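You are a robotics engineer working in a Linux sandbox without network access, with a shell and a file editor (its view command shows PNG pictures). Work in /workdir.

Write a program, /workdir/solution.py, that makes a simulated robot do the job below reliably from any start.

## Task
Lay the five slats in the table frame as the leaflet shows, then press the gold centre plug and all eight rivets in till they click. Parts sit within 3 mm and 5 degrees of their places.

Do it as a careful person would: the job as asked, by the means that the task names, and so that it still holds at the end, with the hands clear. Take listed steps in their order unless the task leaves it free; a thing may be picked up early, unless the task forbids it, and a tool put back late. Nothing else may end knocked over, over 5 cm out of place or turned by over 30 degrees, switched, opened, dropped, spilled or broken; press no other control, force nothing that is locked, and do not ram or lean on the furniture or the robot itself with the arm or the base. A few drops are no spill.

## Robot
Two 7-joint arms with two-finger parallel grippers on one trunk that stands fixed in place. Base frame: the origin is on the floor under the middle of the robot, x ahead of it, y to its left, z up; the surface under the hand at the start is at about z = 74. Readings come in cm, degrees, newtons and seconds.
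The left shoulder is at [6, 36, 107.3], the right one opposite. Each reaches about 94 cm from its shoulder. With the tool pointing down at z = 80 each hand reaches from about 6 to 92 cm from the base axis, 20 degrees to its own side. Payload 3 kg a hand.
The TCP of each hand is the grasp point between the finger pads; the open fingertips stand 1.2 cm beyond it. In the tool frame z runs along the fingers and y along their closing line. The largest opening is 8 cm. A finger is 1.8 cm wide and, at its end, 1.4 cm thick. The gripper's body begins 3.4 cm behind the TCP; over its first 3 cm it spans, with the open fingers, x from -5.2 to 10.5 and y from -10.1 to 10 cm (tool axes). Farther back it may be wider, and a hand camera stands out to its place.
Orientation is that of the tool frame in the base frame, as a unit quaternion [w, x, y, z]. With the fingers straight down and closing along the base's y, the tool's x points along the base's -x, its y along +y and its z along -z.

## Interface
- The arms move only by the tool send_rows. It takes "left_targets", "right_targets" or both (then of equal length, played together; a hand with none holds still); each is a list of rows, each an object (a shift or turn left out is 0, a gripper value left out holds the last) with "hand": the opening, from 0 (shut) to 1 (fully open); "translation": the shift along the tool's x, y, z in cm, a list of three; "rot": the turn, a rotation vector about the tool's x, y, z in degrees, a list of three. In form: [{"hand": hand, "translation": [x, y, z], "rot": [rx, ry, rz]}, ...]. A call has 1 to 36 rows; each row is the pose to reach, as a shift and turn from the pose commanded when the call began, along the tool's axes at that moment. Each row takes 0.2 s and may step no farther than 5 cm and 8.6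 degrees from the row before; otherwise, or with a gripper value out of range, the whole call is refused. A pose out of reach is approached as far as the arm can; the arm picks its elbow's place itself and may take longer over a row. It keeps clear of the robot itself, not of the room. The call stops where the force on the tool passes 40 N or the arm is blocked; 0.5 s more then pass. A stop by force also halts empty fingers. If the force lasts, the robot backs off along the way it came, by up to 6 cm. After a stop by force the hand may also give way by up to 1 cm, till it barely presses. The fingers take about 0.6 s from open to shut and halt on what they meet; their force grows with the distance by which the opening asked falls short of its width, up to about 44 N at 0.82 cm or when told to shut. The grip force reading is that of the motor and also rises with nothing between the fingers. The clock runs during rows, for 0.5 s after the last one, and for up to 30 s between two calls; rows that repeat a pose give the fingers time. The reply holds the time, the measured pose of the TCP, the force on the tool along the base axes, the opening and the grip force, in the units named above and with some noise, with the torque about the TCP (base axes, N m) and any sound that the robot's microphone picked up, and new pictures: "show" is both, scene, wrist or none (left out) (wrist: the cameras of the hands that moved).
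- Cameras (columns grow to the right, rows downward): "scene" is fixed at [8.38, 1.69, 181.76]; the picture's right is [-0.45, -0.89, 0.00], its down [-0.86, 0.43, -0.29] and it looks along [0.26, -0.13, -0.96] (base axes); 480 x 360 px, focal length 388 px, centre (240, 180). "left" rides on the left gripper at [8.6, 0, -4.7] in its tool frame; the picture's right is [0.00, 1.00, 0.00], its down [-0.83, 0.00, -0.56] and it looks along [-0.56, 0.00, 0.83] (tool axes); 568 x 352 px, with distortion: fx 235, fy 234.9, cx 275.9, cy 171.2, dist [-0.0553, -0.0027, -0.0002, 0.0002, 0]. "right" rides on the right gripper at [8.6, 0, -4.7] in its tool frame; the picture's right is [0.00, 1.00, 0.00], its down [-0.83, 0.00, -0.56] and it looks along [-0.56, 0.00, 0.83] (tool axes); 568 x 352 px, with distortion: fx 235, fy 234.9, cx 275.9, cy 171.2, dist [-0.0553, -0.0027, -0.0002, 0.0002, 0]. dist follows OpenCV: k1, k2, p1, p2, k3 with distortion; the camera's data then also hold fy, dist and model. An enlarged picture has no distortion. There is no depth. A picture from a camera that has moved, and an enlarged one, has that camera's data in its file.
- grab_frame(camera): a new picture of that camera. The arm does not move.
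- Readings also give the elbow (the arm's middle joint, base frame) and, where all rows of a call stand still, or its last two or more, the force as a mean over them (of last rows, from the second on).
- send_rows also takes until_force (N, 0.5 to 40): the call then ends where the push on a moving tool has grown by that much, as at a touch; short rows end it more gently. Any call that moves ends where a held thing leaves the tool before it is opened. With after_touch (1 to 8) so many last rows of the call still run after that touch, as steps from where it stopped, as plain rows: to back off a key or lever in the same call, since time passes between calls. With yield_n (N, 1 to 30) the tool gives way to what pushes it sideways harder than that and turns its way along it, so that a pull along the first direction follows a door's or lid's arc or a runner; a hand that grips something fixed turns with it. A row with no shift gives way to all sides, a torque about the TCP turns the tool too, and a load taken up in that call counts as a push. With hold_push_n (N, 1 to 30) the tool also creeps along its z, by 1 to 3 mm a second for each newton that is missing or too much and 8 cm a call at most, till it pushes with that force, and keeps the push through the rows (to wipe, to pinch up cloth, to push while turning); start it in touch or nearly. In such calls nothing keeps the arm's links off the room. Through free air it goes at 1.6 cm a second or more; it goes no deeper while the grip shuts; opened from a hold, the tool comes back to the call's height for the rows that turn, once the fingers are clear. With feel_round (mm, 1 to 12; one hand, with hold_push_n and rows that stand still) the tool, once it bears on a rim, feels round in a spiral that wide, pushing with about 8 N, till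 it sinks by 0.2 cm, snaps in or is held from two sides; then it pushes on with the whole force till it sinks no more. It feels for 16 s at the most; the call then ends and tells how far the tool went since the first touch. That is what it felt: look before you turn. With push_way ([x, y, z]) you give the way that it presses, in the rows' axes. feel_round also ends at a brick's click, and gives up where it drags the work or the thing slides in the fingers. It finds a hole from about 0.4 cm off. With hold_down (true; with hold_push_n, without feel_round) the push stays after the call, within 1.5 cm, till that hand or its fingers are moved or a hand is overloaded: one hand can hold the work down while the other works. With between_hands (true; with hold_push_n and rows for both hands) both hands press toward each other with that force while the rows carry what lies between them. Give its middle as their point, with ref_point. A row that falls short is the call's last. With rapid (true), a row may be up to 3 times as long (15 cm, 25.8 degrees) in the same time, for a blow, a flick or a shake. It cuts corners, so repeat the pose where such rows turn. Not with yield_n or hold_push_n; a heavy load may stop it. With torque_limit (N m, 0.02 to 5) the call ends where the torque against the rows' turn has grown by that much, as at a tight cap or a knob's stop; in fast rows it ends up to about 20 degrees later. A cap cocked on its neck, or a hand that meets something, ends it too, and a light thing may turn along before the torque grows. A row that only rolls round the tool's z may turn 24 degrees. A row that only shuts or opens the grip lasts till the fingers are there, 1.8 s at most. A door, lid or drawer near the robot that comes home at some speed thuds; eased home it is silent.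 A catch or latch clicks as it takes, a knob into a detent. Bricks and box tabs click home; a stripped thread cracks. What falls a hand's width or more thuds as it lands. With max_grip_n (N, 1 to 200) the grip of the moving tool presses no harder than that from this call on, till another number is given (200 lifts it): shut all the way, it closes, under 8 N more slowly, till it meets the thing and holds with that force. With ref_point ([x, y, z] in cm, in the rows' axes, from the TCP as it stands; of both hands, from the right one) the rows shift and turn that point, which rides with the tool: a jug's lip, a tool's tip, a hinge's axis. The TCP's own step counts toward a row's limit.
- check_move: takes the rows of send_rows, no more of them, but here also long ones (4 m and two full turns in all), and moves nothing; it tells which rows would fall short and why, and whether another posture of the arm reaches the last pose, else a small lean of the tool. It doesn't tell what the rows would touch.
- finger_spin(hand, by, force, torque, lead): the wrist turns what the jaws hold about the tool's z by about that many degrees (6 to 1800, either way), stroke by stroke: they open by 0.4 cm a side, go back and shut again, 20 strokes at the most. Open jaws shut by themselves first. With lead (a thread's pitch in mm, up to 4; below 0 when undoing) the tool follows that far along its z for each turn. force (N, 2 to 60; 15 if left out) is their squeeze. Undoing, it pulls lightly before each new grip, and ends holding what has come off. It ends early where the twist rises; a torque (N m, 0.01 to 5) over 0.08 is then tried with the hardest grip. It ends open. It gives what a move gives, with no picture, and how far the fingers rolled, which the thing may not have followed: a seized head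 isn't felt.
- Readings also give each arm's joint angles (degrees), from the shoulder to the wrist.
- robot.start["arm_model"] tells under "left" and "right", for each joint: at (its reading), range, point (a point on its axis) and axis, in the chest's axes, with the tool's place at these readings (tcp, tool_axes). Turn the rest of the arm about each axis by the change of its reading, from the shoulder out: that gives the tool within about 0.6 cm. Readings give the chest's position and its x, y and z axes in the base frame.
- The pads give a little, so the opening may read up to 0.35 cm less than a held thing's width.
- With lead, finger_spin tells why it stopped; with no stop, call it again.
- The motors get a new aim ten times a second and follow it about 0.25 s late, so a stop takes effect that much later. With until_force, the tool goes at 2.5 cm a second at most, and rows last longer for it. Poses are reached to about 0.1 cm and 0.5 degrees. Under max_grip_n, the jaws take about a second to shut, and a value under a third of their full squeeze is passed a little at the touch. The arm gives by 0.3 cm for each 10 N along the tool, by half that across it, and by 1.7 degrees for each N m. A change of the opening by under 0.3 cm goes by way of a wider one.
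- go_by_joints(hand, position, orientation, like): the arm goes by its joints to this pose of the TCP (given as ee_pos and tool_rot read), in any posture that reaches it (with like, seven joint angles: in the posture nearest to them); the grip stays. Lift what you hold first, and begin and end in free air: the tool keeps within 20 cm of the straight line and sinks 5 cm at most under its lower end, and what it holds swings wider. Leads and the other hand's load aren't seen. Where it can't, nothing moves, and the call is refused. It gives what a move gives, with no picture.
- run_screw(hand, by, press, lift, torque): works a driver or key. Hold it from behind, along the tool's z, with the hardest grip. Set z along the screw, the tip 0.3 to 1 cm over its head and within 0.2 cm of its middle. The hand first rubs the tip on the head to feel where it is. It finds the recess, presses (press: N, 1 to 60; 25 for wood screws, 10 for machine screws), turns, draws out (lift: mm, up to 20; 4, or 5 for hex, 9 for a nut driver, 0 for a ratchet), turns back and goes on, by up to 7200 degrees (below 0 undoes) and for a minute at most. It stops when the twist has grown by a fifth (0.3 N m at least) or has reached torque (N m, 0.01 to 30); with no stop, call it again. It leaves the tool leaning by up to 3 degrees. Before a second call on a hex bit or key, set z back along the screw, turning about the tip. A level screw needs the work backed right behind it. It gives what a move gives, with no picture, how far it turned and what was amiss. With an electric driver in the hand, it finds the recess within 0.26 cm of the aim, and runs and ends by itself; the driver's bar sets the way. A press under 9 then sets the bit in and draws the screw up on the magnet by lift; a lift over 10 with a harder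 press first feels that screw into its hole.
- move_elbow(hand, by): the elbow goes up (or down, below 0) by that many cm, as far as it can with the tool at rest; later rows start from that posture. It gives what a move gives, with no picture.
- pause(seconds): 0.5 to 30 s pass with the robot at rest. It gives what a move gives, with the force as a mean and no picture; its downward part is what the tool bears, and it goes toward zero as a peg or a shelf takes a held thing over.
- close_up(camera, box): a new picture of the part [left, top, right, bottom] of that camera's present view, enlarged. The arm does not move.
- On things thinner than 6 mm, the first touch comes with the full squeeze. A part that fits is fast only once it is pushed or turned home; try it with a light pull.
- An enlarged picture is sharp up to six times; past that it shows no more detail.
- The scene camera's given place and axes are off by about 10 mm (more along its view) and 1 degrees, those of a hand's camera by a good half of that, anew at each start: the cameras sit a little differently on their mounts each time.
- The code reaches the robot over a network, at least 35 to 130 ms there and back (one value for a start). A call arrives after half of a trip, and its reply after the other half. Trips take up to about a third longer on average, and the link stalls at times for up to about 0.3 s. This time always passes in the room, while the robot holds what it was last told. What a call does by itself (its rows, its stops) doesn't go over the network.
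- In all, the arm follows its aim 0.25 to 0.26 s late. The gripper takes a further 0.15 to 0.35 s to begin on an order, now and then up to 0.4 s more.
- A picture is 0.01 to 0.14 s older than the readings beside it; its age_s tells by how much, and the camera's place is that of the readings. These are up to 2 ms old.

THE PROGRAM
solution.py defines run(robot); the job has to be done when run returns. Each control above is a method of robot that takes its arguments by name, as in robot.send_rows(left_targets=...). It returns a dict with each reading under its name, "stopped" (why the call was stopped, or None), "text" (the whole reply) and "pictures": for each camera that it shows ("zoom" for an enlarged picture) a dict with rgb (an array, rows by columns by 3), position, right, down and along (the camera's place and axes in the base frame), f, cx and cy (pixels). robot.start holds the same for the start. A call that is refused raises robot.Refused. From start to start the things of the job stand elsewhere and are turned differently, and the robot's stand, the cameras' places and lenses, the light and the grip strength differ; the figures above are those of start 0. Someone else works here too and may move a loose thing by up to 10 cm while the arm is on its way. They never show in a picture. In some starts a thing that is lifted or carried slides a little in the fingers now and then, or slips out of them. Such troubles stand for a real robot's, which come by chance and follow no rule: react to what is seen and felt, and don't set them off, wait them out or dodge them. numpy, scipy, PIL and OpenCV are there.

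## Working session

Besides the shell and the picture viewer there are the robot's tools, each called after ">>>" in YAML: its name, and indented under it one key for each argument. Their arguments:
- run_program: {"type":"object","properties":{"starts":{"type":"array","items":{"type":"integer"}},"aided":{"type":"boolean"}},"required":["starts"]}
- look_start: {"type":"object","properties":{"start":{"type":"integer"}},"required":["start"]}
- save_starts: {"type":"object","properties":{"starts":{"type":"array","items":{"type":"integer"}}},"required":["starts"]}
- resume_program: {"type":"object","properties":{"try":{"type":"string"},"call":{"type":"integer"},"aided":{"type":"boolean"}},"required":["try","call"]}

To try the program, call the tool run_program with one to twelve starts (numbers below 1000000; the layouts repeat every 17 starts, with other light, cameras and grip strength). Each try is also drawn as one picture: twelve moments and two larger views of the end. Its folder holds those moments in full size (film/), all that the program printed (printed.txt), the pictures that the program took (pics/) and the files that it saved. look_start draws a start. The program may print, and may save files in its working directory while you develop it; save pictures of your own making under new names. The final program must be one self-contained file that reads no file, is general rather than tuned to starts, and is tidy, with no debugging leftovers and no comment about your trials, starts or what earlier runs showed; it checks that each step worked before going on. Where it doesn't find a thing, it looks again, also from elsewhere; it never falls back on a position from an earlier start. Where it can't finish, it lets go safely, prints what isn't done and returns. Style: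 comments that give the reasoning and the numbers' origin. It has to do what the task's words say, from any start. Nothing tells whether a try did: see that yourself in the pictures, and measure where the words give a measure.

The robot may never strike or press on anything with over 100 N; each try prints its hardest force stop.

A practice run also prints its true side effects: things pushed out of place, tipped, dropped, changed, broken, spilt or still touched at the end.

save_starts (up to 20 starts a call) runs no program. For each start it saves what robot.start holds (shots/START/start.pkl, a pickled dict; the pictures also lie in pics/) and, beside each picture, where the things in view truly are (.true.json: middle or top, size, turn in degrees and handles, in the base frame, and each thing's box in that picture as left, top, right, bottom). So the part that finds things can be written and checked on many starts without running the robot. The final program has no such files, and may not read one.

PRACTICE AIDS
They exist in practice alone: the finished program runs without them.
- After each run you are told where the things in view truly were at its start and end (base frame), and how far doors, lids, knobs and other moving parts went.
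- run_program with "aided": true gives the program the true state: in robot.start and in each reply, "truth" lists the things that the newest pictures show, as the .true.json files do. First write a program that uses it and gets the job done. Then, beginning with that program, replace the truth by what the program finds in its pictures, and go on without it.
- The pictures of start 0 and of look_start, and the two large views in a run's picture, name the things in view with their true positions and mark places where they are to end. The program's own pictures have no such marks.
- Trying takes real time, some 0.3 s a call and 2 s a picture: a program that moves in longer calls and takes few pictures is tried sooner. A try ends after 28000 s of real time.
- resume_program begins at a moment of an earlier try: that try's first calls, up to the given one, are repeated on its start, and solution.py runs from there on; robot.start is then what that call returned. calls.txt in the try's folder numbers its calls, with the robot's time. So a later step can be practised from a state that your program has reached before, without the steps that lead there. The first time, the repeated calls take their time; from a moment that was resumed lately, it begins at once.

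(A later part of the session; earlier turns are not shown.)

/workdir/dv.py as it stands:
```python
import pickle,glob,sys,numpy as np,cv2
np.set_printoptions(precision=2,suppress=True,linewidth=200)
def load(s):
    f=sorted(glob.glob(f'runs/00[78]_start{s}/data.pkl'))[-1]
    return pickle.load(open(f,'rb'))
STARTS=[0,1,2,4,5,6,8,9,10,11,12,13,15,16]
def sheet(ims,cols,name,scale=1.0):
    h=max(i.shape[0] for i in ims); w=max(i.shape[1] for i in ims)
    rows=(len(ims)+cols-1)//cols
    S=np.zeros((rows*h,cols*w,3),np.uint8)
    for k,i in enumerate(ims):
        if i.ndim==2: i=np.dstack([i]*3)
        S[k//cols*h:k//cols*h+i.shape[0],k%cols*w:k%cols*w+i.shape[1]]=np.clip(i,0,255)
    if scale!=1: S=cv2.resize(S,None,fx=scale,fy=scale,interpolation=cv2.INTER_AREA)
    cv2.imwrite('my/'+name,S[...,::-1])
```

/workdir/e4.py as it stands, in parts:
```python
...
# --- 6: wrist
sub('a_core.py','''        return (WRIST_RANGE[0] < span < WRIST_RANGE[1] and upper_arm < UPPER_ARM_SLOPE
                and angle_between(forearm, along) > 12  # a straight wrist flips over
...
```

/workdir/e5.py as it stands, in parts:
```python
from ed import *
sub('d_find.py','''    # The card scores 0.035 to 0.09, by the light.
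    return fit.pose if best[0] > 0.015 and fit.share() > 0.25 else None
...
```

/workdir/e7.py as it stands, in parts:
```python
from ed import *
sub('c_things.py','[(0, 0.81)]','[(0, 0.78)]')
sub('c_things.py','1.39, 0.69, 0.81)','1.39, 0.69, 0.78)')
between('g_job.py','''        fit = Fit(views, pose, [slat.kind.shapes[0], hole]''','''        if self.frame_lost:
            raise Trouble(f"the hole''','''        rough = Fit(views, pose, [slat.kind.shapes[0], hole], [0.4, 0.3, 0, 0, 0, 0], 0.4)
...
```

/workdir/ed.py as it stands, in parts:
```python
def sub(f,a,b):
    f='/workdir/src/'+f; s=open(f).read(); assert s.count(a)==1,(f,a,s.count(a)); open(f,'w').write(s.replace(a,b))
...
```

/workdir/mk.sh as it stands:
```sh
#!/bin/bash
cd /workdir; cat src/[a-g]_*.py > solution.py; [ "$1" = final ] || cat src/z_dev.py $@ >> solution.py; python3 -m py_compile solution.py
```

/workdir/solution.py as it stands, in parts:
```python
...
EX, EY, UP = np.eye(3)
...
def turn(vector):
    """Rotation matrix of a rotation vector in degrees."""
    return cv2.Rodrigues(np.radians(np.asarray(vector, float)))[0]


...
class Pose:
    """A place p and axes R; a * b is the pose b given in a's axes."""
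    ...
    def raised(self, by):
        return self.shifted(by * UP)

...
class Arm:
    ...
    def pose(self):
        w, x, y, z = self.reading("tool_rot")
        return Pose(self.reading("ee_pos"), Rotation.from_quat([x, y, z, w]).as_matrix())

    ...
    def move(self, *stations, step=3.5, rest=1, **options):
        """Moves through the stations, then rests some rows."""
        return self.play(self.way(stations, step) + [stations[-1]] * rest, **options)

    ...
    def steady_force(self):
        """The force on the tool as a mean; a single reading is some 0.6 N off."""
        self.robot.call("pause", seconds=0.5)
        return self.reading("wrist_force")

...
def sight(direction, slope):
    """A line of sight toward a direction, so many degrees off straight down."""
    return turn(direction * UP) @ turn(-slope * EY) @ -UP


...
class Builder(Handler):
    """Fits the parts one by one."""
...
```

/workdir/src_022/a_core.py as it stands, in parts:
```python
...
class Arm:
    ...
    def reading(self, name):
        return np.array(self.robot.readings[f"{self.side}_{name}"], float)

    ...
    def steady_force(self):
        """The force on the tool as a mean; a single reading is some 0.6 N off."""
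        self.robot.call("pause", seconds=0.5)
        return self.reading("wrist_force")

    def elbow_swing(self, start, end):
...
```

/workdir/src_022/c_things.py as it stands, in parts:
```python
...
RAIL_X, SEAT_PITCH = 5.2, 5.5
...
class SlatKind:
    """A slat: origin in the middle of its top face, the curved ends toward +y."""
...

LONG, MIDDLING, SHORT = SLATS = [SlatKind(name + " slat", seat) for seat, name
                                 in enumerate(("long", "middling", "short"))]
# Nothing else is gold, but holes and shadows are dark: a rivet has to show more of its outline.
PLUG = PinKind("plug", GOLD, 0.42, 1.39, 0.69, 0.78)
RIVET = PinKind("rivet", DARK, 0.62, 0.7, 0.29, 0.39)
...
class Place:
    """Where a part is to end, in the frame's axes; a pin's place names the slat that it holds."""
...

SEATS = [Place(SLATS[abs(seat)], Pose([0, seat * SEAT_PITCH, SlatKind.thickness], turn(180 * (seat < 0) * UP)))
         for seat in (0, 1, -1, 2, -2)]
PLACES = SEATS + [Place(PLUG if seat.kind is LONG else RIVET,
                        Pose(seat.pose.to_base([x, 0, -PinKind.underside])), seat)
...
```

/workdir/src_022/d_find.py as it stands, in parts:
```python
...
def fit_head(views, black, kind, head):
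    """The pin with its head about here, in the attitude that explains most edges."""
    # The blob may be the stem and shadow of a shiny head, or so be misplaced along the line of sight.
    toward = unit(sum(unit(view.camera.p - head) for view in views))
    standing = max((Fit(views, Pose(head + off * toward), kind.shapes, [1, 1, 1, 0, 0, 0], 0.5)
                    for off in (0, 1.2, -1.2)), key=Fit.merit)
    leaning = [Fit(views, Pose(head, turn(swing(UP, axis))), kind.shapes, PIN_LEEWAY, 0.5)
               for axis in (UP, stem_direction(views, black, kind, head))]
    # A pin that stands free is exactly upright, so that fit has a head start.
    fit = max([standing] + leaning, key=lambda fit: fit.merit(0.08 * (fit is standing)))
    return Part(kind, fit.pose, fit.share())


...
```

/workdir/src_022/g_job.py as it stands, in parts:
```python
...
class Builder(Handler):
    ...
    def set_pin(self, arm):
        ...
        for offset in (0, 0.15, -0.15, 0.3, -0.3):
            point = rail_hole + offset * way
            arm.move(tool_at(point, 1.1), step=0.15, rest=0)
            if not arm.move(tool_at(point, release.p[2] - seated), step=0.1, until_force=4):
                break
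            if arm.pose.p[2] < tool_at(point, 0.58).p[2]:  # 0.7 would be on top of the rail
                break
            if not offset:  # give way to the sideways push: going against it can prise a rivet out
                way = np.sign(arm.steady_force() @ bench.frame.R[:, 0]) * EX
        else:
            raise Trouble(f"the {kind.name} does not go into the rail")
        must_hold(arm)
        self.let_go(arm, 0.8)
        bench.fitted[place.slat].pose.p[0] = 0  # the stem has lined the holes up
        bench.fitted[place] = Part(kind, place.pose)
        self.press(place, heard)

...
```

```bash
cd /workdir; grep -h -A2 ' pause ' runs/022*/log.txt | sed -e 's/ el \[.*q \[[^]]*\]//' -e 's/  */ /g' | cut -c1-110 | head -9; python3 - <<'E'
from ed import *
sub('c_things.py','''LONG, MIDDLING, SHORT = SLATS = [SlatKind(name + " slat", seat) for seat, name
                                 in enumerate(("long", "middling", "short"))]
''','''SLATS = [SlatKind(name + " slat", seat) for seat, name in enumerate(("long", "middling", "short"))]
''')
sub('c_things.py','''PLACES = SEATS + [Place(PLUG if seat.kind is LONG else RIVET,''','''PLACES = SEATS + [Place(PLUG if seat is SEATS[0] else RIVET,''')
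sub('c_things.py','''SEATS = [Place(SLATS[abs(seat)], Pose([0, seat * SEAT_PITCH, SlatKind.thickness], turn(180 * (seat < 0) * UP)))
         for seat in (0, 1, -1, 2, -2)]''','''SEATS = [Place(SLATS[abs(seat)],
               Pose([0, seat * SEAT_PITCH, SlatKind.thickness], turn(180 * (seat < 0) * UP)))
         for seat in (0, 1, -1, 2, -2)]''')
sub('g_job.py','''                way = np.sign(arm.steady_force() @ bench.frame.R[:, 0]) * EX
''','''                way = EX if arm.steady_force() @ bench.frame.R[:, 0] > 0 else -EX
''')
sub('d_find.py','''    # The blob may be the stem and shadow of a shiny head, or so be misplaced along the line of sight.
''','''    # A shiny head leaves only its stem and shadow dark, which misplaces it along the line of sight.
''')
E
grep -n '\bLONG\b' src/*.py; ./mk.sh final; awk 'length>110' solution.py | wc -l; tail -22 solution.py; python3 -c "
import solution as s; print([(p.kind.name,p.pose.p.round(1).tolist()) for p in s.PLACES])"
```

```text
0

    def withdraw(self):
        """Puts down what is still held and takes the hand away from the work."""
        if self.active and self.active.held:
            self.set_down(self.active)
        self.park()

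    def undone(self):
        fitted = self.bench.fitted if self.bench else {}
        missing = [place.kind.name for place in PLACES if place not in fitted]
        return missing + ["the click of a pin"] * (self.unclicked() if fitted else 0)


def run(robot):
    builder = Builder(robot)
    for step in (builder.build, lambda: builder.persist(builder.withdraw)):
        try:
            step()
        except Trouble as trouble:
            print("gave up:", trouble)
    undone = builder.undone()
    print("not done: " + ", ".join(undone) if undone else "done: all slats laid, all pins home")
[('long slat', [0.0, 0.0, 1.4]), ('middling slat', [0.0, 5.5, 1.4]), ('middling slat', [0.0, -5.5, 1.4]), ('short slat', [0.0, 11.0, 1.4]), ('short slat', [0.0, -11.0, 1.4]), ('plug', [0.0, 0.0, 1.8]), ('rivet', [-5.2, 5.5, 1.8]), ('rivet', [5.2, 5.5, 1.8]), ('rivet', [5.2, -5.5, 1.8]), ('rivet', [-5.2, -5.5, 1.8]), ('rivet', [-5.2, 11.0, 1.8]), ('rivet', [5.2, 11.0, 1.8]), ('rivet', [5.2, -11.0, 1.8]), ('rivet', [-5.2, -11.0, 1.8])]
```

```bash
cd /workdir; cp solution.py final_candidate.py; cat >> solution.py <<'E'

def run(robot):
    b = Builder(robot); arm = b.robot.left
    arm.move(arm.aim.raised(1))
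    for _ in range(3): print(arm.steady_force(), b.robot.readings["stopped"], arm.pose.p, arm.gap, b.robot.right.pose.p)
    print(b.robot.readings["text"][:200]); print(arm.move(arm.aim.raised(-1)), arm.pose.p)
E
```

```text
(no output)
```

>>> run_program:
  starts: [0]
  aided: true

```text
start 0: the program ran to its end; ended at 5 s after 5 calls; force stops 0; side effects: none; picture: runs/023_start0/film.png
truly, at the start (base frame, cm): long teak slat middle [46.0, 12.2, 75.8], turned -90.0 degrees; middling teak slat middle [46.0, 19.2, 75.8], turned 90.0 degrees; middling teak slat middle [46.0, -28.2, 75.8], turned -90.0 degrees; short teak slat middle [46.0, 26.2, 75.8], turned 90.0 degrees; short teak slat middle [53.4, -34.5, 75.8], turned 94.0 degrees; black push rivet middle [46.7, 39.1, 75.5], turned 43.0 degrees; black push rivet middle [40.5, 36.1, 75.5], turned -97.0 degrees; black push rivet middle [53.1, 36.1, 75.5], turned -168.0 degrees; black push rivet middle [42.6, -49.6, 76.6], turned -180.0 degrees; black push rivet middle [62.4, -26.4, 76.6], turned -19.0 degrees; black push rivet middle [56.9, -42.5, 76.6], turned -175.0 degrees; black push rivet middle [41.4, -55.4, 75.5], turned 125.0 degrees; gold centre plug middle [29.3, -38.1, 76.6], turned 131.0 degrees; table leaflet middle [77.3, -1.9, 87.3], turned -84.0 degrees; side table frame middle [46.0, -8.0, 77.1], turned -90.0 degrees; table job board middle [46.0, -8.0, 75.7], turned -90.0 degrees
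truly, at the end (base frame, cm): long teak slat middle [46.0, 12.2, 75.8], turned -90.0 degrees; middling teak slat middle [46.0, 19.2, 75.8], turned 90.0 degrees; middling teak slat middle [46.0, -28.2, 75.8], turned -90.0 degrees; short teak slat middle [46.0, 26.2, 75.8], turned 90.0 degrees; short teak slat middle [53.4, -34.5, 75.8], turned 94.0 degrees; black push rivet middle [46.7, 39.1, 75.5], turned 43.0 degrees; black push rivet middle [40.5, 36.1, 75.5], turned -97.0 degrees; black push rivet middle [53.1, 36.1, 75.5], turned -168.0 degrees; black push rivet middle [42.6, -49.6, 76.6], turned -180.0 degrees; black push rivet middle [62.4, -26.4, 76.6], turned -19.0 degrees; black push rivet middle [56.9, -42.5, 76.6], turned -175.0 degrees; black push rivet middle [41.4, -55.4, 75.5], turned 125.0 degrees; gold centre plug middle [29.3, -38.1, 76.6], turned 131.0 degrees; table leaflet middle [77.3, -1.9, 87.3], turned -84.0 degrees; side table frame middle [46.0, -8.0, 77.1], turned -90.0 degrees; table job board middle [46.0, -8.0, 75.7], turned -90.0 degrees
[ 0.4 -0.6  0.3] None [ 56.35  20.39 104.08] 8.02 [ 52.22 -30.43 106.05]
[-0.5 -0.1 -0.4] None [ 56.35  20.39 104.08] 8.02 [ 52.22 -30.43 106.05]
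[0.1 0.4 0.5] None [ 56.35  20.39 104.08] 8.02 [ 52.22 -30.43 106.05]
t: 4.3
left_ee_pos: [56.35, 20.39, 104.08]
left_tool_rot: [0.0, 0.0, 1.0, 0.0]
left_wrist_force: [0.1, 0.4, 0.5]
left_mean force: [0.08, -0.02, 0.13]
left_moment: [0.02, 0.02, -0.02]
left_finger_gap: 
None [ 56.34  20.35 103.08]
```

```bash
cd /workdir; python3 - <<'E'
from ed import *
sub('a_core.py','''        return self.reading("wrist_force")
''','''        return self.reading("mean force")
''')
E
./mk.sh final; cat >> solution.py <<'E'

def run(robot):
    b = Builder(robot)
    for arm in b.robot.arms:
        arm.move(arm.aim.raised(1)); print(arm.steady_force(), arm.steady_force())
E
```

```text
(no output)
```

>>> run_program:
  starts: [0]
  aided: true

```text
start 0: the program ran to its end; ended at 6 s after 6 calls; force stops 0; side effects: none; picture: runs/024_start0/film.png
truly, at the start (base frame, cm): long teak slat middle [46.0, 12.2, 75.8], turned -90.0 degrees; middling teak slat middle [46.0, 19.2, 75.8], turned 90.0 degrees; middling teak slat middle [46.0, -28.2, 75.8], turned -90.0 degrees; short teak slat middle [46.0, 26.2, 75.8], turned 90.0 degrees; short teak slat middle [53.4, -34.5, 75.8], turned 94.0 degrees; black push rivet middle [46.7, 39.1, 75.5], turned 43.0 degrees; black push rivet middle [40.5, 36.1, 75.5], turned -97.0 degrees; black push rivet middle [53.1, 36.1, 75.5], turned -168.0 degrees; black push rivet middle [42.6, -49.6, 76.6], turned -180.0 degrees; black push rivet middle [62.4, -26.4, 76.6], turned -19.0 degrees; black push rivet middle [56.9, -42.5, 76.6], turned -175.0 degrees; black push rivet middle [41.4, -55.4, 75.5], turned 125.0 degrees; gold centre plug middle [29.3, -38.1, 76.6], turned 131.0 degrees; table leaflet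 middle [77.3, -1.9, 87.3], turned -84.0 degrees; side table frame middle [46.0, -8.0, 77.1], turned -90.0 degrees; table job board middle [46.0, -8.0, 75.7], turned -90.0 degrees
truly, at the end (base frame, cm): long teak slat middle [46.0, 12.2, 75.8], turned -90.0 degrees; middling teak slat middle [46.0, 19.2, 75.8], turned 90.0 degrees; middling teak slat middle [46.0, -28.2, 75.8], turned -90.0 degrees; short teak slat middle [46.0, 26.2, 75.8], turned 90.0 degrees; short teak slat middle [53.4, -34.5, 75.8], turned 94.0 degrees; black push rivet middle [46.7, 39.1, 75.5], turned 43.0 degrees; black push rivet middle [40.5, 36.1, 75.5], turned -97.0 degrees; black push rivet middle [53.1, 36.1, 75.5], turned -168.0 degrees; black push rivet middle [42.6, -49.6, 76.6], turned -180.0 degrees; black push rivet middle [62.4, -26.4, 76.6], turned -19.0 degrees; black push rivet middle [56.9, -42.5, 76.6], turned -175.0 degrees; black push rivet middle [41.4, -55.4, 75.5], turned 125.0 degrees; gold centre plug middle [29.3, -38.1, 76.6], turned 131.0 degrees; table leaflet middle [77.3, -1.9, 87.3], turned -84.0 degrees; side table frame middle [46.0, -8.0, 77.1], turned -90.0 degrees; table job board middle [46.0, -8.0, 75.7], turned -90.0 degrees
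[-0.26 -0.36 -0.12] [ 0.07 -0.39 -0.07]
[-0.04  0.06  0.08] [ 0.32 -0.15 -0.08]
```

```bash
cd /workdir; ./mk.sh final; cp solution.py final_candidate.py; cp -r src src_final1; md5sum solution.py; tail -3 solution.py
```

```text
40889a8ccda5084936eb95513b5cf73c  solution.py
            print("gave up:", trouble)
    undone = builder.undone()
    print("not done: " + ", ".join(undone) if undone else "done: all slats laid, all pins home")
```

>>> run_program:
  starts: [200,201,202,203,204,205,206,207,208,209,210,211]
  aided: false

```text
start 200: the program ran to its end; ended at 1352 s after 855 calls; force stops 0; side effects: none; picture: runs/025_start200/film.png
truly, at the start (base frame, cm): long teak slat middle [46.0, 12.2, 75.8], turned -90.0 degrees; middling teak slat middle [46.0, 19.2, 75.8], turned 90.0 degrees; middling teak slat middle [46.0, -28.2, 75.8], turned -90.0 degrees; short teak slat middle [57.3, 40.8, 74.7], turned -90.0 degrees; short teak slat middle [46.0, -35.2, 75.8], turned -90.0 degrees; black push rivet middle [38.5, 37.3, 75.5], turned -4.0 degrees; black push rivet middle [56.6, 29.0, 76.6], turned 132.0 degrees; black push rivet middle [41.3, 25.6, 76.6], turned -109.0 degrees; black push rivet middle [35.3, 40.7, 75.5], turned -91.0 degrees; black push rivet middle [62.2, -33.8, 76.6], turned 106.0 degrees; black push rivet middle [29.5, -39.8, 76.6], turned 24.0 degrees; black push rivet middle [46.5, -54.0, 75.5], turned -178.0 degrees; black push rivet middle [59.1, -34.3, 76.6], turned 168.0 degrees; gold centre plug middle [54.3, -51.8, 75.5], turned -60.0 degrees; side table frame middle [46.0, -8.0, 77.1], turned -90.0 degrees; table leaflet middle [78.4, 2.1, 87.3], turned -79.0 degrees
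truly, at the end (base frame, cm): long teak slat middle [45.9, -8.0, 79.2], turned -90.0 degrees; middling teak slat middle [46.0, -2.5, 79.2], turned 90.0 degrees; middling teak slat middle [46.0, -13.5, 79.2], turned -90.0 degrees; short teak slat middle [46.0, 3.0, 79.2], turned 90.0 degrees; short teak slat middle [46.0, -19.0, 79.2], turned -90.0 degrees; black push rivet middle [40.8, -2.5, 79.3], turned -4.0 degrees; black push rivet middle [51.2, -2.5, 79.3], turned 147.0 degrees; black push rivet middle [51.2, 3.0, 79.3], turned -109.0 degrees; black push rivet middle [40.8, 3.0, 79.3], turned -61.0 degrees; black push rivet middle [40.8, -19.0, 79.3], turned 106.0 degrees; black push rivet middle [51.2, -19.0, 79.3], turned 22.0 degrees; black push rivet middle [40.8, -13.5, 79.3], turned -177.0 degrees; black push rivet middle [51.2, -13.5, 79.3], turned 168.0 degrees; gold centre plug middle [46.0, -8.0, 79.3], turned -62.0 degrees
trying again: the plug is no longer square in the fingers
done: all slats laid, all pins home

start 201: the program ran to its end; ended at 1043 s after 723 calls; force stops 0; side effects: none; picture: runs/025_start201/film.png
truly, at the start (base frame, cm): long teak slat middle [56.0, 12.2, 75.8], turned -90.0 degrees; middling teak slat middle [56.0, 19.2, 75.8], turned 90.0 degrees; middling teak slat middle [56.0, -28.2, 75.8], turned -90.0 degrees; short teak slat middle [56.0, 26.2, 75.8], turned 90.0 degrees; short teak slat middle [56.0, -35.2, 75.8], turned -90.0 degrees; black push rivet middle [59.9, 38.2, 75.5], turned -37.0 degrees; black push rivet middle [48.0, 39.7, 75.5], turned 103.0 degrees; black push rivet middle [40.4, 24.9, 76.6], turned 18.0 degrees; black push rivet middle [58.5, 42.4, 75.5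], turned 108.0 degrees; black push rivet middle [51.6, -44.9, 76.6], turned -76.0 degrees; black push rivet middle [47.9, -50.0, 76.6], turned 69.0 degrees; black push rivet middle [53.2, -49.7, 76.6], turned -153.0 degrees; black push rivet middle [64.0, -46.3, 76.6], turned -124.0 degrees; gold centre plug middle [39.4, -44.2, 76.6], turned 167.0 degrees; side table frame middle [56.0, -8.0, 77.1], turned -90.0 degrees; table job board middle [56.0, -8.0, 75.7], turned -90.0 degrees
truly, at the end (base frame, cm): long teak slat middle [55.9, -8.0, 79.2], turned -90.0 degrees; middling teak slat middle [56.0, -2.5, 79.2], turned 90.0 degrees; middling teak slat middle [56.0, -13.5, 79.2], turned -90.0 degrees; short teak slat middle [56.0, 3.0, 79.2], turned 90.0 degrees; short teak slat middle [56.0, -19.0, 79.2], turned -90.0 degrees; black push rivet middle [50.8, -13.5, 79.3], turned -31.0 degrees; black push rivet middle [50.8, -2.5, 79.3], turned 102.0 degrees; black push rivet middle [61.2, 3.0, 79.3], turned 17.0 degrees; black push rivet middle [50.8, 3.0, 79.3], turned 18.0 degrees; black push rivet middle [61.2, -2.5, 79.3], turned -166.0 degrees; black push rivet middle [61.2, -19.0, 79.3], turned 68.0 degrees; black push rivet middle [50.8, -19.0, 79.3], turned -168.0 degrees; black push rivet middle [61.2, -13.5, 79.3], turned -50.0 degrees; gold centre plug middle [56.0, -8.0, 79.3], turned 167.0 degrees
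done: all slats laid, all pins home

start 202: the program ran to its end; ended at 1164 s after 782 calls; force stops 0; side effects: none; picture: runs/025_start202/film.png
truly, at the start (base frame, cm): long teak slat middle [46.0, 17.2, 75.8], turned -90.0 degrees; middling teak slat middle [46.0, 24.2, 75.8], turned 90.0 degrees; middling teak slat middle [46.0, -23.2, 75.8], turned -90.0 degrees; short teak slat middle [46.0, 31.2, 75.8], turned 90.0 degrees; short teak slat middle [46.0, -30.2, 75.8], turned -90.0 degrees; black push rivet middle [48.6, 43.0, 75.5], turned -159.0 degrees; black push rivet middle [32.2, 34.0, 76.6], turned -83.0 degrees; black push rivet middle [33.3, 41.5, 75.5], turned 142.0 degrees; black push rivet middle [44.2, 45.1, 75.5], turned -27.0 degrees; black push rivet middle [39.4, -47.4, 75.5], turned 93.0 degrees; black push rivet middle [42.8, -43.9, 76.6], turned 67.0 degrees; black push rivet middle [36.0, -46.4, 75.2], turned 7.0 degrees; black push rivet middle [62.4, -23.8, 76.6], turned -73.0 degrees; gold centre plug middle [61.7, -34.7, 76.6], turned 86.0 degrees; side table frame middle [46.0, -3.0, 77.1], turned -90.0 degrees; table leaflet middle [77.2, -4.4, 87.3], turned -97.0 degrees
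truly, at the end (base frame, cm): long teak slat middle [45.9, -3.0, 79.2], turned -90.0 degrees; middling teak slat middle [46.0, 2.5, 79.2], turned 90.0 degrees; middling teak slat middle [46.0, -8.5, 79.2], turned -90.0 degrees; short teak slat middle [45.9, 8.0, 79.2], turned 90.0 degrees; short teak slat middle [46.1, -14.0, 79.2], turned -90.0 degrees; black push rivet middle [40.8, 8.0, 79.3], turned 167.0 degrees; black push rivet middle [40.8, -8.5, 79.3], turned -82.0 degrees; black push rivet middle [40.8, 2.5, 79.3], turned 142.0 degrees; black push rivet middle [51.2, 8.0, 79.3], turned -27.0 degrees; black push rivet middle [40.8, -14.0, 79.3], turned 93.0 degrees; black push rivet middle [51.2, -8.5, 79.3], turned 69.0 degrees; black push rivet middle [51.2, -14.0, 79.3], turned 32.0 degrees; black push rivet middle [51.2, 2.5, 79.3], turned -73.0 degrees; gold centre plug middle [46.0, -3.0, 79.3], turned 86.0 degrees
trying again: the long slat is not where it was
trying again: the long slat is not where it was
done: all slats laid, all pins home

start 203: the program ran to its end; ended at 987 s after 685 calls; force stops 0; side effects: none; picture: runs/025_start203/film.png
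truly, at the start (base frame, cm): long teak slat middle [61.0, 17.2, 75.8], turned -90.0 degrees; middling teak slat middle [64.0, 23.9, 75.8], turned 96.0 degrees; middling teak slat middle [61.0, -23.2, 75.8], turned -90.0 degrees; short teak slat middle [61.0, 31.2, 75.8], turned 90.0 degrees; short teak slat middle [61.0, -30.2, 75.8], turned -90.0 degrees; black push rivet middle [66.7, 47.0, 75.5], turned 91.0 degrees; black push rivet middle [63.6, 46.5, 75.5], turned 25.0 degrees; black push rivet middle [71.2, 41.0, 75.5], turned -128.0 degrees; black push rivet middle [49.9, 41.1, 75.5], turned -95.0 degrees; black push rivet middle [75.5, -39.5, 76.6], turned 34.0 degrees; black push rivet middle [74.2, -34.9, 76.6], turned -82.0 degrees; black push rivet middle [69.6, -49.0, 75.5], turned -83.0 degrees; black push rivet middle [51.3, -40.8, 76.6], turned 30.0 degrees; gold centre plug middle [46.4, -38.6, 76.6], turned 145.0 degrees; side table frame middle [61.0, -3.0, 77.1], turned -90.0 degrees; table job board middle [61.0, -3.0, 75.7], turned -90.0 degrees
truly, at the end (base frame, cm): long teak slat middle [61.0, -3.0, 79.2], turned -90.0 degrees; middling teak slat middle [61.0, 2.5, 79.2], turned 90.0 degrees; middling teak slat middle [61.0, -8.5, 79.2], turned -90.0 degrees; short teak slat middle [61.0, 8.0, 79.2], turned 90.0 degrees; short teak slat middle [61.0, -14.0, 79.2], turned -90.0 degrees; black push rivet middle [66.2, 8.0, 79.3], turned 46.0 degrees; black push rivet middle [55.8, 8.0, 79.3], turned -50.0 degrees; black push rivet middle [55.8, -8.5, 79.3], turned -158.0 degrees; black push rivet middle [55.8, 2.5, 79.3], turned -80.0 degrees; black push rivet middle [66.2, 2.5, 79.3], turned 34.0 degrees; black push rivet middle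 [66.2, -8.5, 79.3], turned -67.0 degrees; black push rivet middle [66.2, -14.0, 79.3], turned -83.0 degrees; black push rivet middle [55.8, -14.0, 79.3], turned -19.0 degrees; gold centre plug middle [61.0, -3.0, 79.3], turned 145.0 degrees
done: all slats laid, all pins home

start 204: the program ran to its end; ended at 1133 s after 786 calls; force stops 0; side effects: none; picture: runs/025_start204/film.png
truly, at the start (base frame, cm): long teak slat middle [46.0, 12.2, 75.8], turned -90.0 degrees; middling teak slat middle [46.0, 19.2, 75.8], turned 90.0 degrees; middling teak slat middle [46.0, -28.2, 75.8], turned -90.0 degrees; short teak slat middle [46.0, 26.2, 75.8], turned 90.0 degrees; short teak slat middle [53.4, -34.5, 75.8], turned 94.0 degrees; black push rivet middle [46.7, 39.1, 75.5], turned 43.0 degrees; black push rivet middle [40.5, 36.1, 75.5], turned -97.0 degrees; black push rivet middle [53.1, 36.1, 75.5], turned -168.0 degrees; black push rivet middle [42.6, -49.6, 76.6], turned -180.0 degrees; black push rivet middle [62.4, -26.4, 76.6], turned -19.0 degrees; black push rivet middle [56.9, -42.5, 76.6], turned -175.0 degrees; black push rivet middle [41.4, -55.4, 75.5], turned 125.0 degrees; gold centre plug middle [29.3, -38.1, 76.6], turned 131.0 degrees; side table frame middle [46.0, -8.0, 77.1], turned -90.0 degrees; table job board middle [46.0, -8.0, 75.7], turned -90.0 degrees; table leaflet middle [77.3, -1.9, 87.3], turned -84.0 degrees
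truly, at the end (base frame, cm): long teak slat middle [45.9, -8.0, 79.2], turned -90.0 degrees; middling teak slat middle [46.0, -2.5, 79.2], turned 90.0 degrees; middling teak slat middle [46.0, -13.5, 79.2], turned -90.0 degrees; short teak slat middle [46.0, 3.0, 79.2], turned 90.0 degrees; short teak slat middle [46.1, -18.9, 79.2], turned -90.0 degrees; black push rivet middle [51.2, 3.0, 79.3], turned -10.0 degrees; black push rivet middle [51.2, -2.5, 79.3], turned 42.0 degrees; black push rivet middle [40.8, -2.5, 79.3], turned 172.0 degrees; black push rivet middle [40.8, 3.0, 79.3], turned 112.0 degrees; black push rivet middle [40.8, -19.0, 79.3], turned -180.0 degrees; black push rivet middle [51.2, -19.0, 79.3], turned -15.0 degrees; black push rivet middle [40.8, -13.5, 79.3], turned -175.0 degrees; black push rivet middle [51.2, -13.5, 79.3], turned 125.0 degrees; gold centre plug middle [46.0, -8.0, 79.3], turned 129.0 degrees
done: all slats laid, all pins home

start 205: the program ran to its end; ended at 1101 s after 754 calls; force stops 0; side effects: none; picture: runs/025_start205/film.png
truly, at the start (base frame, cm): long teak slat middle [61.0, 27.2, 75.8], turned -90.0 degrees; middling teak slat middle [61.0, 34.2, 75.8], turned 90.0 degrees; middling teak slat middle [61.0, -13.2, 75.8], turned -90.0 degrees; short teak slat middle [61.0, 41.2, 75.8], turned 90.0 degrees; short teak slat middle [61.0, -20.2, 75.8], turned -90.0 degrees; black push rivet middle [62.1, 56.1, 75.5], turned 149.0 degrees; black push rivet middle [50.4, 55.6, 75.5], turned -55.0 degrees; black push rivet middle [56.4, 56.1, 75.5], turned 2.0 degrees; black push rivet middle [61.3, 51.9, 75.5], turned -64.0 degrees; black push rivet middle [56.1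, -38.7, 75.5], turned -80.0 degrees; black push rivet middle [62.5, -36.6, 75.5], turned 110.0 degrees; black push rivet middle [45.6, -22.4, 76.6], turned -76.0 degrees; black push rivet middle [52.8, -37.8, 75.5], turned 30.0 degrees; gold centre plug middle [62.3, -30.5, 76.7], turned 76.0 degrees; side table frame middle [61.0, 7.0, 77.1], turned -90.0 degrees; table job board middle [61.0, 7.0, 75.7], turned -90.0 degrees
truly, at the end (base frame, cm): long teak slat middle [60.9, 7.0, 79.2], turned -90.0 degrees; middling teak slat middle [61.0, 12.5, 79.2], turned 90.0 degrees; middling teak slat middle [61.0, 1.5, 79.2], turned -90.0 degrees; short teak slat middle [61.1, 18.0, 79.2], turned 90.0 degrees; short teak slat middle [61.0, -4.0, 79.2], turned -90.0 degrees; black push rivet middle [55.8, 12.5, 79.3], turned 90.0 degrees; black push rivet middle [66.2, 18.0, 79.3], turned -26.0 degrees; black push rivet middle [55.8, 18.0, 79.3], turned -58.0 degrees; black push rivet middle [55.8, 1.5, 79.3], turned -138.0 degrees; black push rivet middle [66.2, 12.5, 79.3], turned -80.0 degrees; black push rivet middle [55.8, -4.0, 79.3], turned 171.0 degrees; black push rivet middle [66.2, -4.0, 79.3], turned -68.0 degrees; black push rivet middle [66.2, 1.5, 79.3], turned 30.0 degrees; gold centre plug middle [61.0, 7.0, 79.3], turned -14.0 degrees
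trying again: the long slat is not where it was
trying again: the long slat is not where it was
done: all slats laid, all pins home

start 206: the program ran to its end; ended at 991 s after 689 calls; force stops 0; side effects: none; picture: runs/025_start206/film.png
truly, at the start (base frame, cm): long teak slat middle [61.0, 22.2, 75.8], turned -90.0 degrees; middling teak slat middle [61.0, 29.2, 75.8], turned 90.0 degrees; middling teak slat middle [61.0, -18.2, 75.8], turned -90.0 degrees; short teak slat middle [61.0, 36.2, 75.8], turned 90.0 degrees; short teak slat middle [61.0, -25.2, 75.8], turned -90.0 degrees; black push rivet middle [71.0, 48.3, 75.5], turned -157.0 degrees; black push rivet middle [61.2, 49.3, 75.5], turned 65.0 degrees; black push rivet middle [77.8, 31.4, 76.6], turned -85.0 degrees; black push rivet middle [53.7, 50.2, 75.5], turned 110.0 degrees; black push rivet middle [77.5, -36.2, 76.6], turned -46.0 degrees; black push rivet middle [47.3, -23.9, 76.6], turned -174.0 degrees; black push rivet middle [63.6, -41.8, 75.5], turned -87.0 degrees; black push rivet middle [54.2, -37.4, 76.6], turned 60.0 degrees; gold centre plug middle [46.0, -27.7, 76.6], turned -175.0 degrees; side table frame middle [61.0, 2.0, 77.1], turned -90.0 degrees; table job board middle [61.0, 2.0, 75.7], turned -90.0 degrees
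truly, at the end (base frame, cm): long teak slat middle [60.9, 2.1, 79.2], turned -90.0 degrees; middling teak slat middle [61.0, 7.5, 79.2], turned 90.0 degrees; middling teak slat middle [61.1, -3.4, 79.2], turned -90.0 degrees; short teak slat middle [61.1, 13.0, 79.2], turned 90.0 degrees; short teak slat middle [61.0, -9.0, 79.2], turned -90.0 degrees; black push rivet middle [55.8, -3.5, 79.3], turned -176.0 degrees; black push rivet middle [55.8, 13.0, 79.3], turned 65.0 degrees; black push rivet middle [66.2, 13.0, 79.3], turned -85.0 degrees; black push rivet middle [55.8, 7.5, 79.3], turned 110.0 degrees; black push rivet middle [55.8, -9.0, 79.3], turned -47.0 degrees; black push rivet middle [66.2, -9.0, 79.3], turned -171.0 degrees; black push rivet middle [66.2, 7.5, 79.3], turned -77.0 degrees; black push rivet middle [66.2, -3.5, 79.3], turned 120.0 degrees; gold centre plug middle [61.0, 2.0, 79.3], turned 154.0 degrees
done: all slats laid, all pins home

start 207: the program ran to its end; ended at 1165 s after 798 calls; force stops 0; side effects: none; picture: runs/025_start207/film.png
truly, at the start (base frame, cm): long teak slat middle [51.0, 17.2, 75.8], turned -90.0 degrees; middling teak slat middle [51.0, 24.2, 75.8], turned 90.0 degrees; middling teak slat middle [51.0, -23.2, 75.8], turned -90.0 degrees; short teak slat middle [51.0, 31.2, 75.8], turned 90.0 degrees; short teak slat middle [51.0, -30.2, 75.8], turned -90.0 degrees; black push rivet middle [46.2, 46.2, 75.5], turned -42.0 degrees; black push rivet middle [62.1, 39.1, 76.6], turned 85.0 degrees; black push rivet middle [37.3, 36.0, 76.6], turned -119.0 degrees; black push rivet middle [41.0, 35.4, 76.6], turned 85.0 degrees; black push rivet middle [57.2, -43.4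, 76.6], turned 62.0 degrees; black push rivet middle [40.6, -46.9, 75.5], turned -178.0 degrees; black push rivet middle [62.8, -38.7, 76.6], turned 166.0 degrees; black push rivet middle [36.1, -35.8, 76.6], turned -152.0 degrees; gold centre plug middle [56.4, -47.7, 75.5], turned 8.0 degrees; side table frame middle [51.0, -3.0, 77.1], turned -90.0 degrees; table leaflet middle [79.7, -8.8, 87.3], turned -89.0 degrees
truly, at the end (base frame, cm): long teak slat middle [50.9, -3.0, 79.2], turned -90.0 degrees; middling teak slat middle [51.0, 2.5, 79.2], turned 90.0 degrees; middling teak slat middle [51.0, -8.5, 79.2], turned -90.0 degrees; short teak slat middle [51.0, 8.0, 79.2], turned 90.0 degrees; short teak slat middle [51.0, -14.0, 79.2], turned -90.0 degrees; black push rivet middle [56.2, 8.0, 79.3], turned -1.0 degrees; black push rivet middle [45.8, -8.5, 79.3], turned 84.0 degrees; black push rivet middle [45.8, 8.0, 79.3], turned -119.0 degrees; black push rivet middle [45.8, 2.5, 79.3], turned 55.0 degrees; black push rivet middle [56.2, -8.5, 79.3], turned 62.0 degrees; black push rivet middle [45.8, -14.0, 79.3], turned -178.0 degrees; black push rivet middle [56.2, -14.0, 79.3], turned 166.0 degrees; black push rivet middle [56.2, 2.5, 79.3], turned -147.0 degrees; gold centre plug middle [51.0, -3.0, 79.3], turned -22.0 degrees
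trying again: the middling slat is not where it was
trying again: the middling slat is not where it was
trying again: the rivet is no longer square in the fingers
done: all slats laid, all pins home

start 208: the program ran to its end; ended at 1041 s after 724 calls; force stops 0; side effects: none; picture: runs/025_start208/film.png
truly, at the start (base frame, cm): long teak slat middle [46.0, 12.2, 75.8], turned -90.0 degrees; middling teak slat middle [46.0, 19.2, 75.8], turned 90.0 degrees; middling teak slat middle [44.3, -26.4, 75.8], turned -90.0 degrees; short teak slat middle [46.0, 26.2, 75.8], turned 90.0 degrees; short teak slat middle [46.0, -35.2, 75.8], turned -90.0 degrees; black push rivet middle [36.1, 34.5, 76.6], turned -178.0 degrees; black push rivet middle [60.0, 31.5, 76.6], turned 34.0 degrees; black push rivet middle [29.2, 16.9, 76.6], turned 128.0 degrees; black push rivet middle [41.8, 41.3, 75.5], turned -167.0 degrees; black push rivet middle [56.1, -49.9, 76.6], turned -172.0 degrees; black push rivet middle [62.7, -33.2, 76.6], turned 19.0 degrees; black push rivet middle [32.9, -32.0, 76.6], turned -101.0 degrees; black push rivet middle [54.5, -46.9, 76.6], turned -79.0 degrees; gold centre plug middle [47.9, -55.1, 75.5], turned -159.0 degrees; side table frame middle [46.0, -8.0, 77.1], turned -90.0 degrees; table job board middle [46.0, -8.0, 75.7], turned -90.0 degrees
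truly, at the end (base frame, cm): long teak slat middle [46.0, -8.0, 79.2], turned -90.0 degrees; middling teak slat middle [46.0, -2.5, 79.2], turned 90.0 degrees; middling teak slat middle [46.1, -13.5, 79.2], turned -90.0 degrees; short teak slat middle [46.0, 3.0, 79.2], turned 90.0 degrees; short teak slat middle [46.0, -19.0, 79.2], turned -90.0 degrees; black push rivet middle [40.8, -2.5, 79.3], turned -165.0 degrees; black push rivet middle [51.2, 3.0, 79.3], turned 33.0 degrees; black push rivet middle [51.2, -2.5, 79.3], turned 158.0 degrees; black push rivet middle [40.8, 3.0, 79.3], turned -122.0 degrees; black push rivet middle [40.8, -19.0, 79.3], turned -172.0 degrees; black push rivet middle [51.2, -19.0, 79.3], turned 23.0 degrees; black push rivet middle [40.8, -13.5, 79.3], turned -88.0 degrees; black push rivet middle [51.2, -13.5, 79.3], turned -27.0 degrees; gold centre plug middle [46.0, -8.0, 79.3], turned -158.0 degrees
done: all slats laid, all pins home

start 209: the program ran to its end; ended at 951 s after 651 calls; force stops 0; side effects: none; picture: runs/025_start209/film.png
truly, at the start (base frame, cm): long teak slat middle [66.0, 22.2, 75.8], turned -90.0 degrees; middling teak slat middle [66.0, 29.2, 75.8], turned 90.0 degrees; middling teak slat middle [66.0, -18.2, 75.8], turned -90.0 degrees; short teak slat middle [60.5, 50.1, 75.1], turned 73.0 degrees; short teak slat middle [66.0, -25.2, 75.8], turned -90.0 degrees; black push rivet middle [82.1, 29.2, 76.6], turned 157.0 degrees; black push rivet middle [50.1, 42.2, 76.6], turned -162.0 degrees; black push rivet middle [67.7, 36.2, 76.6], turned -105.0 degrees; black push rivet middle [81.0, 40.5, 76.6], turned -144.0 degrees; black push rivet middle [62.2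, -46.9, 75.5], turned -118.0 degrees; black push rivet middle [68.0, -45.0, 75.5], turned -40.0 degrees; black push rivet middle [63.3, -39.7, 76.6], turned 176.0 degrees; black push rivet middle [77.5, -39.6, 76.6], turned -168.0 degrees; gold centre plug middle [57.2, -42.6, 75.5], turned 50.0 degrees; side table frame middle [66.0, 2.0, 77.1], turned -90.0 degrees; table job board middle [66.0, 2.0, 75.7], turned -90.0 degrees
truly, at the end (base frame, cm): long teak slat middle [65.9, 2.0, 79.2], turned -90.0 degrees; middling teak slat middle [66.0, 7.5, 79.2], turned 90.0 degrees; middling teak slat middle [66.0, -3.5, 79.2], turned -90.0 degrees; short teak slat middle [66.1, 13.0, 79.2], turned 90.0 degrees; short teak slat middle [66.0, -9.0, 79.2], turned -90.0 degrees; black push rivet middle [60.8, -3.5, 79.3], turned 158.0 degrees; black push rivet middle [60.8, 13.0, 79.3], turned -162.0 degrees; black push rivet middle [71.2, 13.0, 79.3], turned -105.0 degrees; black push rivet middle [60.8, 7.5, 79.3], turned -141.0 degrees; black push rivet middle [71.2, -3.5, 79.3], turned -118.0 degrees; black push rivet middle [71.2, -9.0, 79.3], turned -41.0 degrees; black push rivet middle [71.2, 7.5, 79.3], turned 175.0 degrees; black push rivet middle [60.8, -9.0, 79.3], turned -174.0 degrees; gold centre plug middle [66.0, 2.0, 79.3], turned 49.0 degrees
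done: all slats laid, all pins home

start 210: the program ran to its end; ended at 1212 s after 790 calls; force stops 0; side effects: none; picture: runs/025_start210/film.png
truly, at the start (base frame, cm): long teak slat middle [56.0, 17.2, 75.8], turned -90.0 degrees; middling teak slat middle [56.0, 24.2, 75.8], turned 90.0 degrees; middling teak slat middle [56.0, -23.2, 75.8], turned -90.0 degrees; short teak slat middle [53.1, 31.9, 75.8], turned 90.0 degrees; short teak slat middle [56.0, -30.2, 75.8], turned -90.0 degrees; black push rivet middle [46.5, 46.6, 75.5], turned -133.0 degrees; black push rivet middle [44.4, 42.0, 75.5], turned 161.0 degrees; black push rivet middle [70.1, 39.2, 76.6], turned 114.0 degrees; black push rivet middle [69.9, 32.9, 76.6], turned 21.0 degrees; black push rivet middle [69.0, -40.2, 76.6], turned -124.0 degrees; black push rivet middle [52.5, -47.2, 75.5], turned -101.0 degrees; black push rivet middle [44.0, -41.4, 76.6], turned -152.0 degrees; black push rivet middle [39.5, -25.3, 76.6], turned 27.0 degrees; gold centre plug middle [82.7, -34.7, 75.1], turned 86.0 degrees; side table frame middle [56.0, -3.0, 77.1], turned -90.0 degrees; table leaflet middle [87.4, -3.9, 87.3], turned -87.0 degrees
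truly, at the end (base frame, cm): long teak slat middle [56.0, -3.0, 79.2], turned -90.0 degrees; middling teak slat middle [56.0, 2.5, 79.2], turned 90.0 degrees; middling teak slat middle [56.0, -8.5, 79.2], turned -90.0 degrees; short teak slat middle [56.0, 8.0, 79.2], turned 90.0 degrees; short teak slat middle [56.0, -14.0, 79.2], turned -90.0 degrees; black push rivet middle [50.8, 8.0, 79.3], turned -88.0 degrees; black push rivet middle [50.8, -8.5, 79.3], turned 161.0 degrees; black push rivet middle [50.8, 2.5, 79.3], turned 114.0 degrees; black push rivet middle [61.2, 8.0, 79.3], turned 13.0 degrees; black push rivet middle [61.2, -14.0, 79.3], turned -124.0 degrees; black push rivet middle [61.2, 2.5, 79.3], turned -101.0 degrees; black push rivet middle [61.2, -8.5, 79.3], turned -152.0 degrees; black push rivet middle [50.8, -14.0, 79.3], turned 27.0 degrees; gold centre plug middle [56.0, -3.0, 79.3], turned 41.0 degrees
trying again: the short slat had to be moved for a better grip
trying again: the plug had to be moved for a better grip
done: all slats laid, all pins home

start 211: the program ran to its end; ended at 1087 s after 745 calls; force stops 0; side effects: none; picture: runs/025_start211/film.png
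truly, at the start (base frame, cm): long teak slat middle [56.0, 22.2, 75.8], turned -90.0 degrees; middling teak slat middle [56.0, 29.2, 75.8], turned 90.0 degrees; middling teak slat middle [56.0, -18.2, 75.8], turned -90.0 degrees; short teak slat middle [56.0, 36.2, 75.8], turned 90.0 degrees; short teak slat middle [56.0, -25.2, 75.8], turned -90.0 degrees; black push rivet middle [61.8, 51.2, 75.5], turned -114.0 degrees; black push rivet middle [67.6, 49.6, 75.5], turned -51.0 degrees; black push rivet middle [41.0, 36.5, 76.6], turned 55.0 degrees; black push rivet middle [70.2, 36.6, 76.6], turned 61.0 degrees; black push rivet middle [59.6, -42.0, 75.5], turned 40.0 degrees; black push rivet middle [53.6, -30.0, 76.6], turned 94.0 degrees; black push rivet middle [68.9, -29.0, 76.6], turned 72.0 degrees; black push rivet middle [39.7, -34.3, 76.6], turned -12.0 degrees; gold centre plug middle [46.9, -38.8, 76.6], turned -165.0 degrees; side table frame middle [56.0, 2.0, 77.1], turned -90.0 degrees; table job board middle [56.0, 2.0, 75.7], turned -90.0 degrees
truly, at the end (base frame, cm): long teak slat middle [55.9, 2.0, 79.2], turned -90.0 degrees; middling teak slat middle [56.0, 7.6, 79.2], turned 90.0 degrees; middling teak slat middle [56.0, -3.5, 79.2], turned -90.0 degrees; short teak slat middle [56.0, 13.0, 79.2], turned 90.0 degrees; short teak slat middle [56.0, -9.0, 79.2], turned -90.0 degrees; black push rivet middle [50.8, -3.5, 79.3], turned 171.0 degrees; black push rivet middle [50.8, 13.0, 79.3], turned -46.0 degrees; black push rivet middle [50.8, 7.5, 79.3], turned 55.0 degrees; black push rivet middle [61.2, 13.0, 79.3], turned 61.0 degrees; black push rivet middle [61.2, -9.0, 79.3], turned 41.0 degrees; black push rivet middle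 [61.2, 7.5, 79.3], turned 5.0 degrees; black push rivet middle [61.2, -3.5, 79.3], turned 73.0 degrees; black push rivet middle [50.8, -9.0, 79.3], turned -12.0 degrees; gold centre plug middle [56.0, 2.0, 79.3], turned -166.0 degrees
trying again: the middling slat is not where it was
trying again: the middling slat is not where it was
done: all slats laid, all pins home
```

View /workdir/runs/025_start207/film.png

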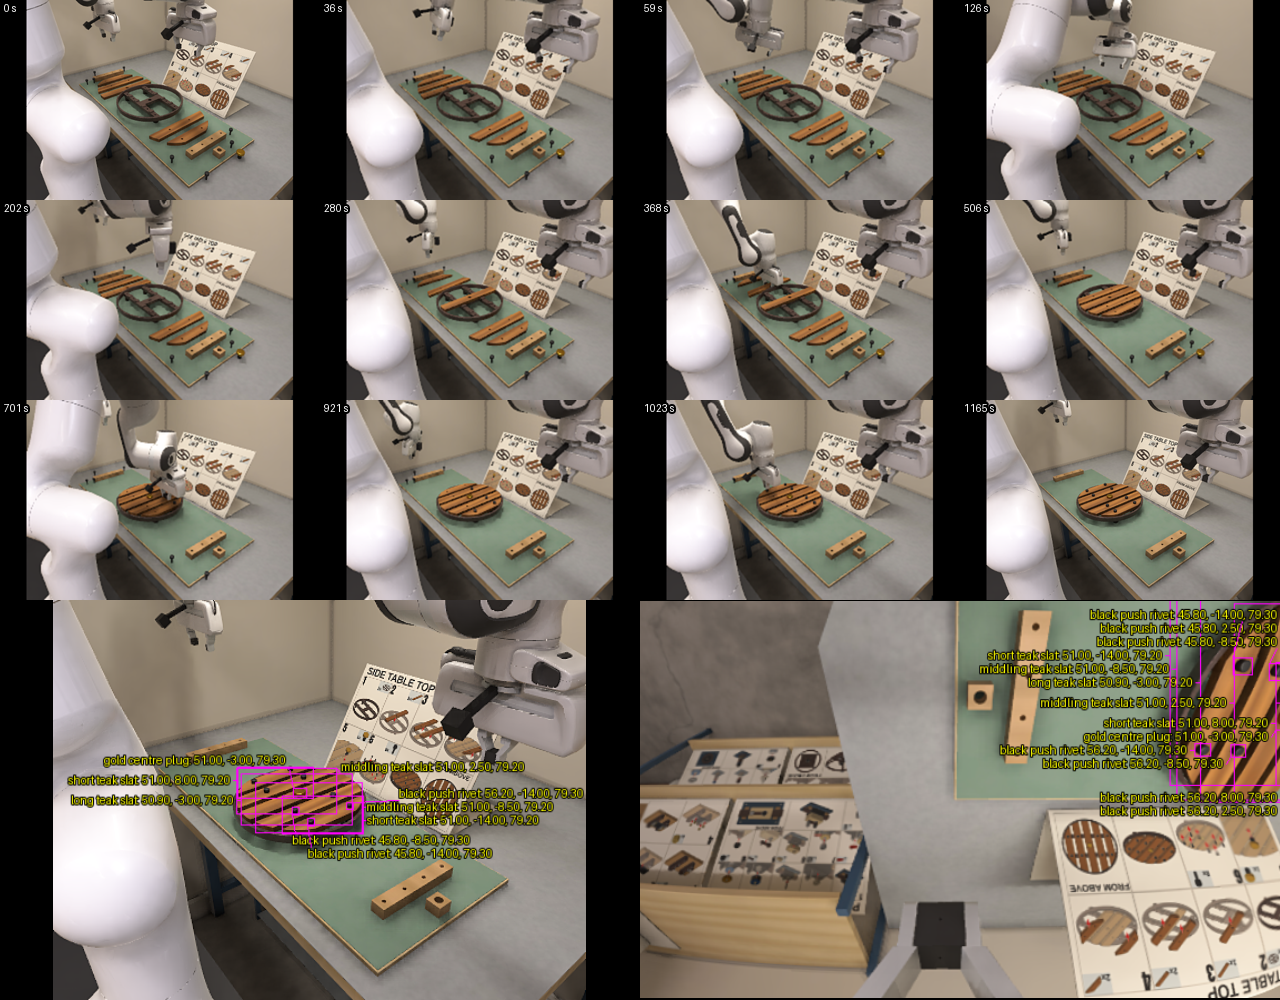

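```bash
cd /workdir; head -3 runs/025_start200/calls.txt | cut -c1-200; grep -c -i 'snap\|click' runs/025_start2*/calls.txt | tr '\n' ' '; echo; for s in 200 207; do grep -n -i 'stop\|left the\|thud\|pop' runs/025_start$s/calls.txt | grep -v -i 'changed by' | head -5 | cut -c1-160; done; ls runs/025_start200/film | tr '\n' ' '
```

```text
1 2.0 s send_rows
2 3.9 s send_rows
3 4.0 s close_up
runs/025_start200/calls.txt:0 runs/025_start201/calls.txt:0 runs/025_start202/calls.txt:0 runs/025_start203/calls.txt:0 runs/025_start204/calls.txt:0 runs/025_start205/calls.txt:0 runs/025_start206/calls.txt:0 runs/025_start207/calls.txt:0 runs/025_start208/calls.txt:0 runs/025_start209/calls.txt:0 runs/025_start210/calls.txt:0 runs/025_start211/calls.txt:0 
00_0s.png 01_35s.png 02_69s.png 03_137s.png 04_215s.png 05_297s.png 06_462s.png 07_643s.png 08_857s.png 09_1003s.png 10_1173s.png 11_1352s.png 
```

```bash
cd /workdir; cat > t53.py <<'E'
import glob,json,numpy as np
from dv import sheet
from PIL import Image
import cv2
ims=[]
for s,lo,hi in ((200,44,60),(207,54,104)):
    F=sorted(glob.glob(f'runs/025_start{s}/pics/*_zoom.png'),key=lambda f:int(f.split('/')[-1].split('_')[0]))
    T=[float(l.split()[1]) for l in open(f'runs/025_start{s}/calls.txt') if 'close_up' in l]
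    J=[json.load(open(f[:-3]+'json')) for f in F]
    print(s,len(F),' '.join('%d:f%.0f'%(i,J[i]['f']) for i in range(lo,min(hi,len(F)))))
E
python3 t53.py
```

```text
200 107 44:f268 45:f286 46:f337 47:f204 48:f180 49:f283 50:f277 51:f499 52:f635 53:f688 54:f215 55:f231 56:f203 57:f240 58:f234 59:f225
207 107 54:f274 55:f289 56:f273 57:f211 58:f180 59:f281 60:f273 61:f499 62:f546 63:f584 64:f471 65:f520 66:f566 67:f816 68:f469 69:f502 70:f500 71:f817 72:f472 73:f511 74:f515 75:f862 76:f221 77:f180 78:f180 79:f180 80:f180 81:f521 82:f647 83:f852 84:f494 85:f513 86:f511 87:f866 88:f500 89:f497 90:f543 91:f666 92:f453 93:f513 94:f472 95:f802 96:f445 97:f489 98:f502 99:f676 100:f451 101:f522 102:f566 103:f763
```

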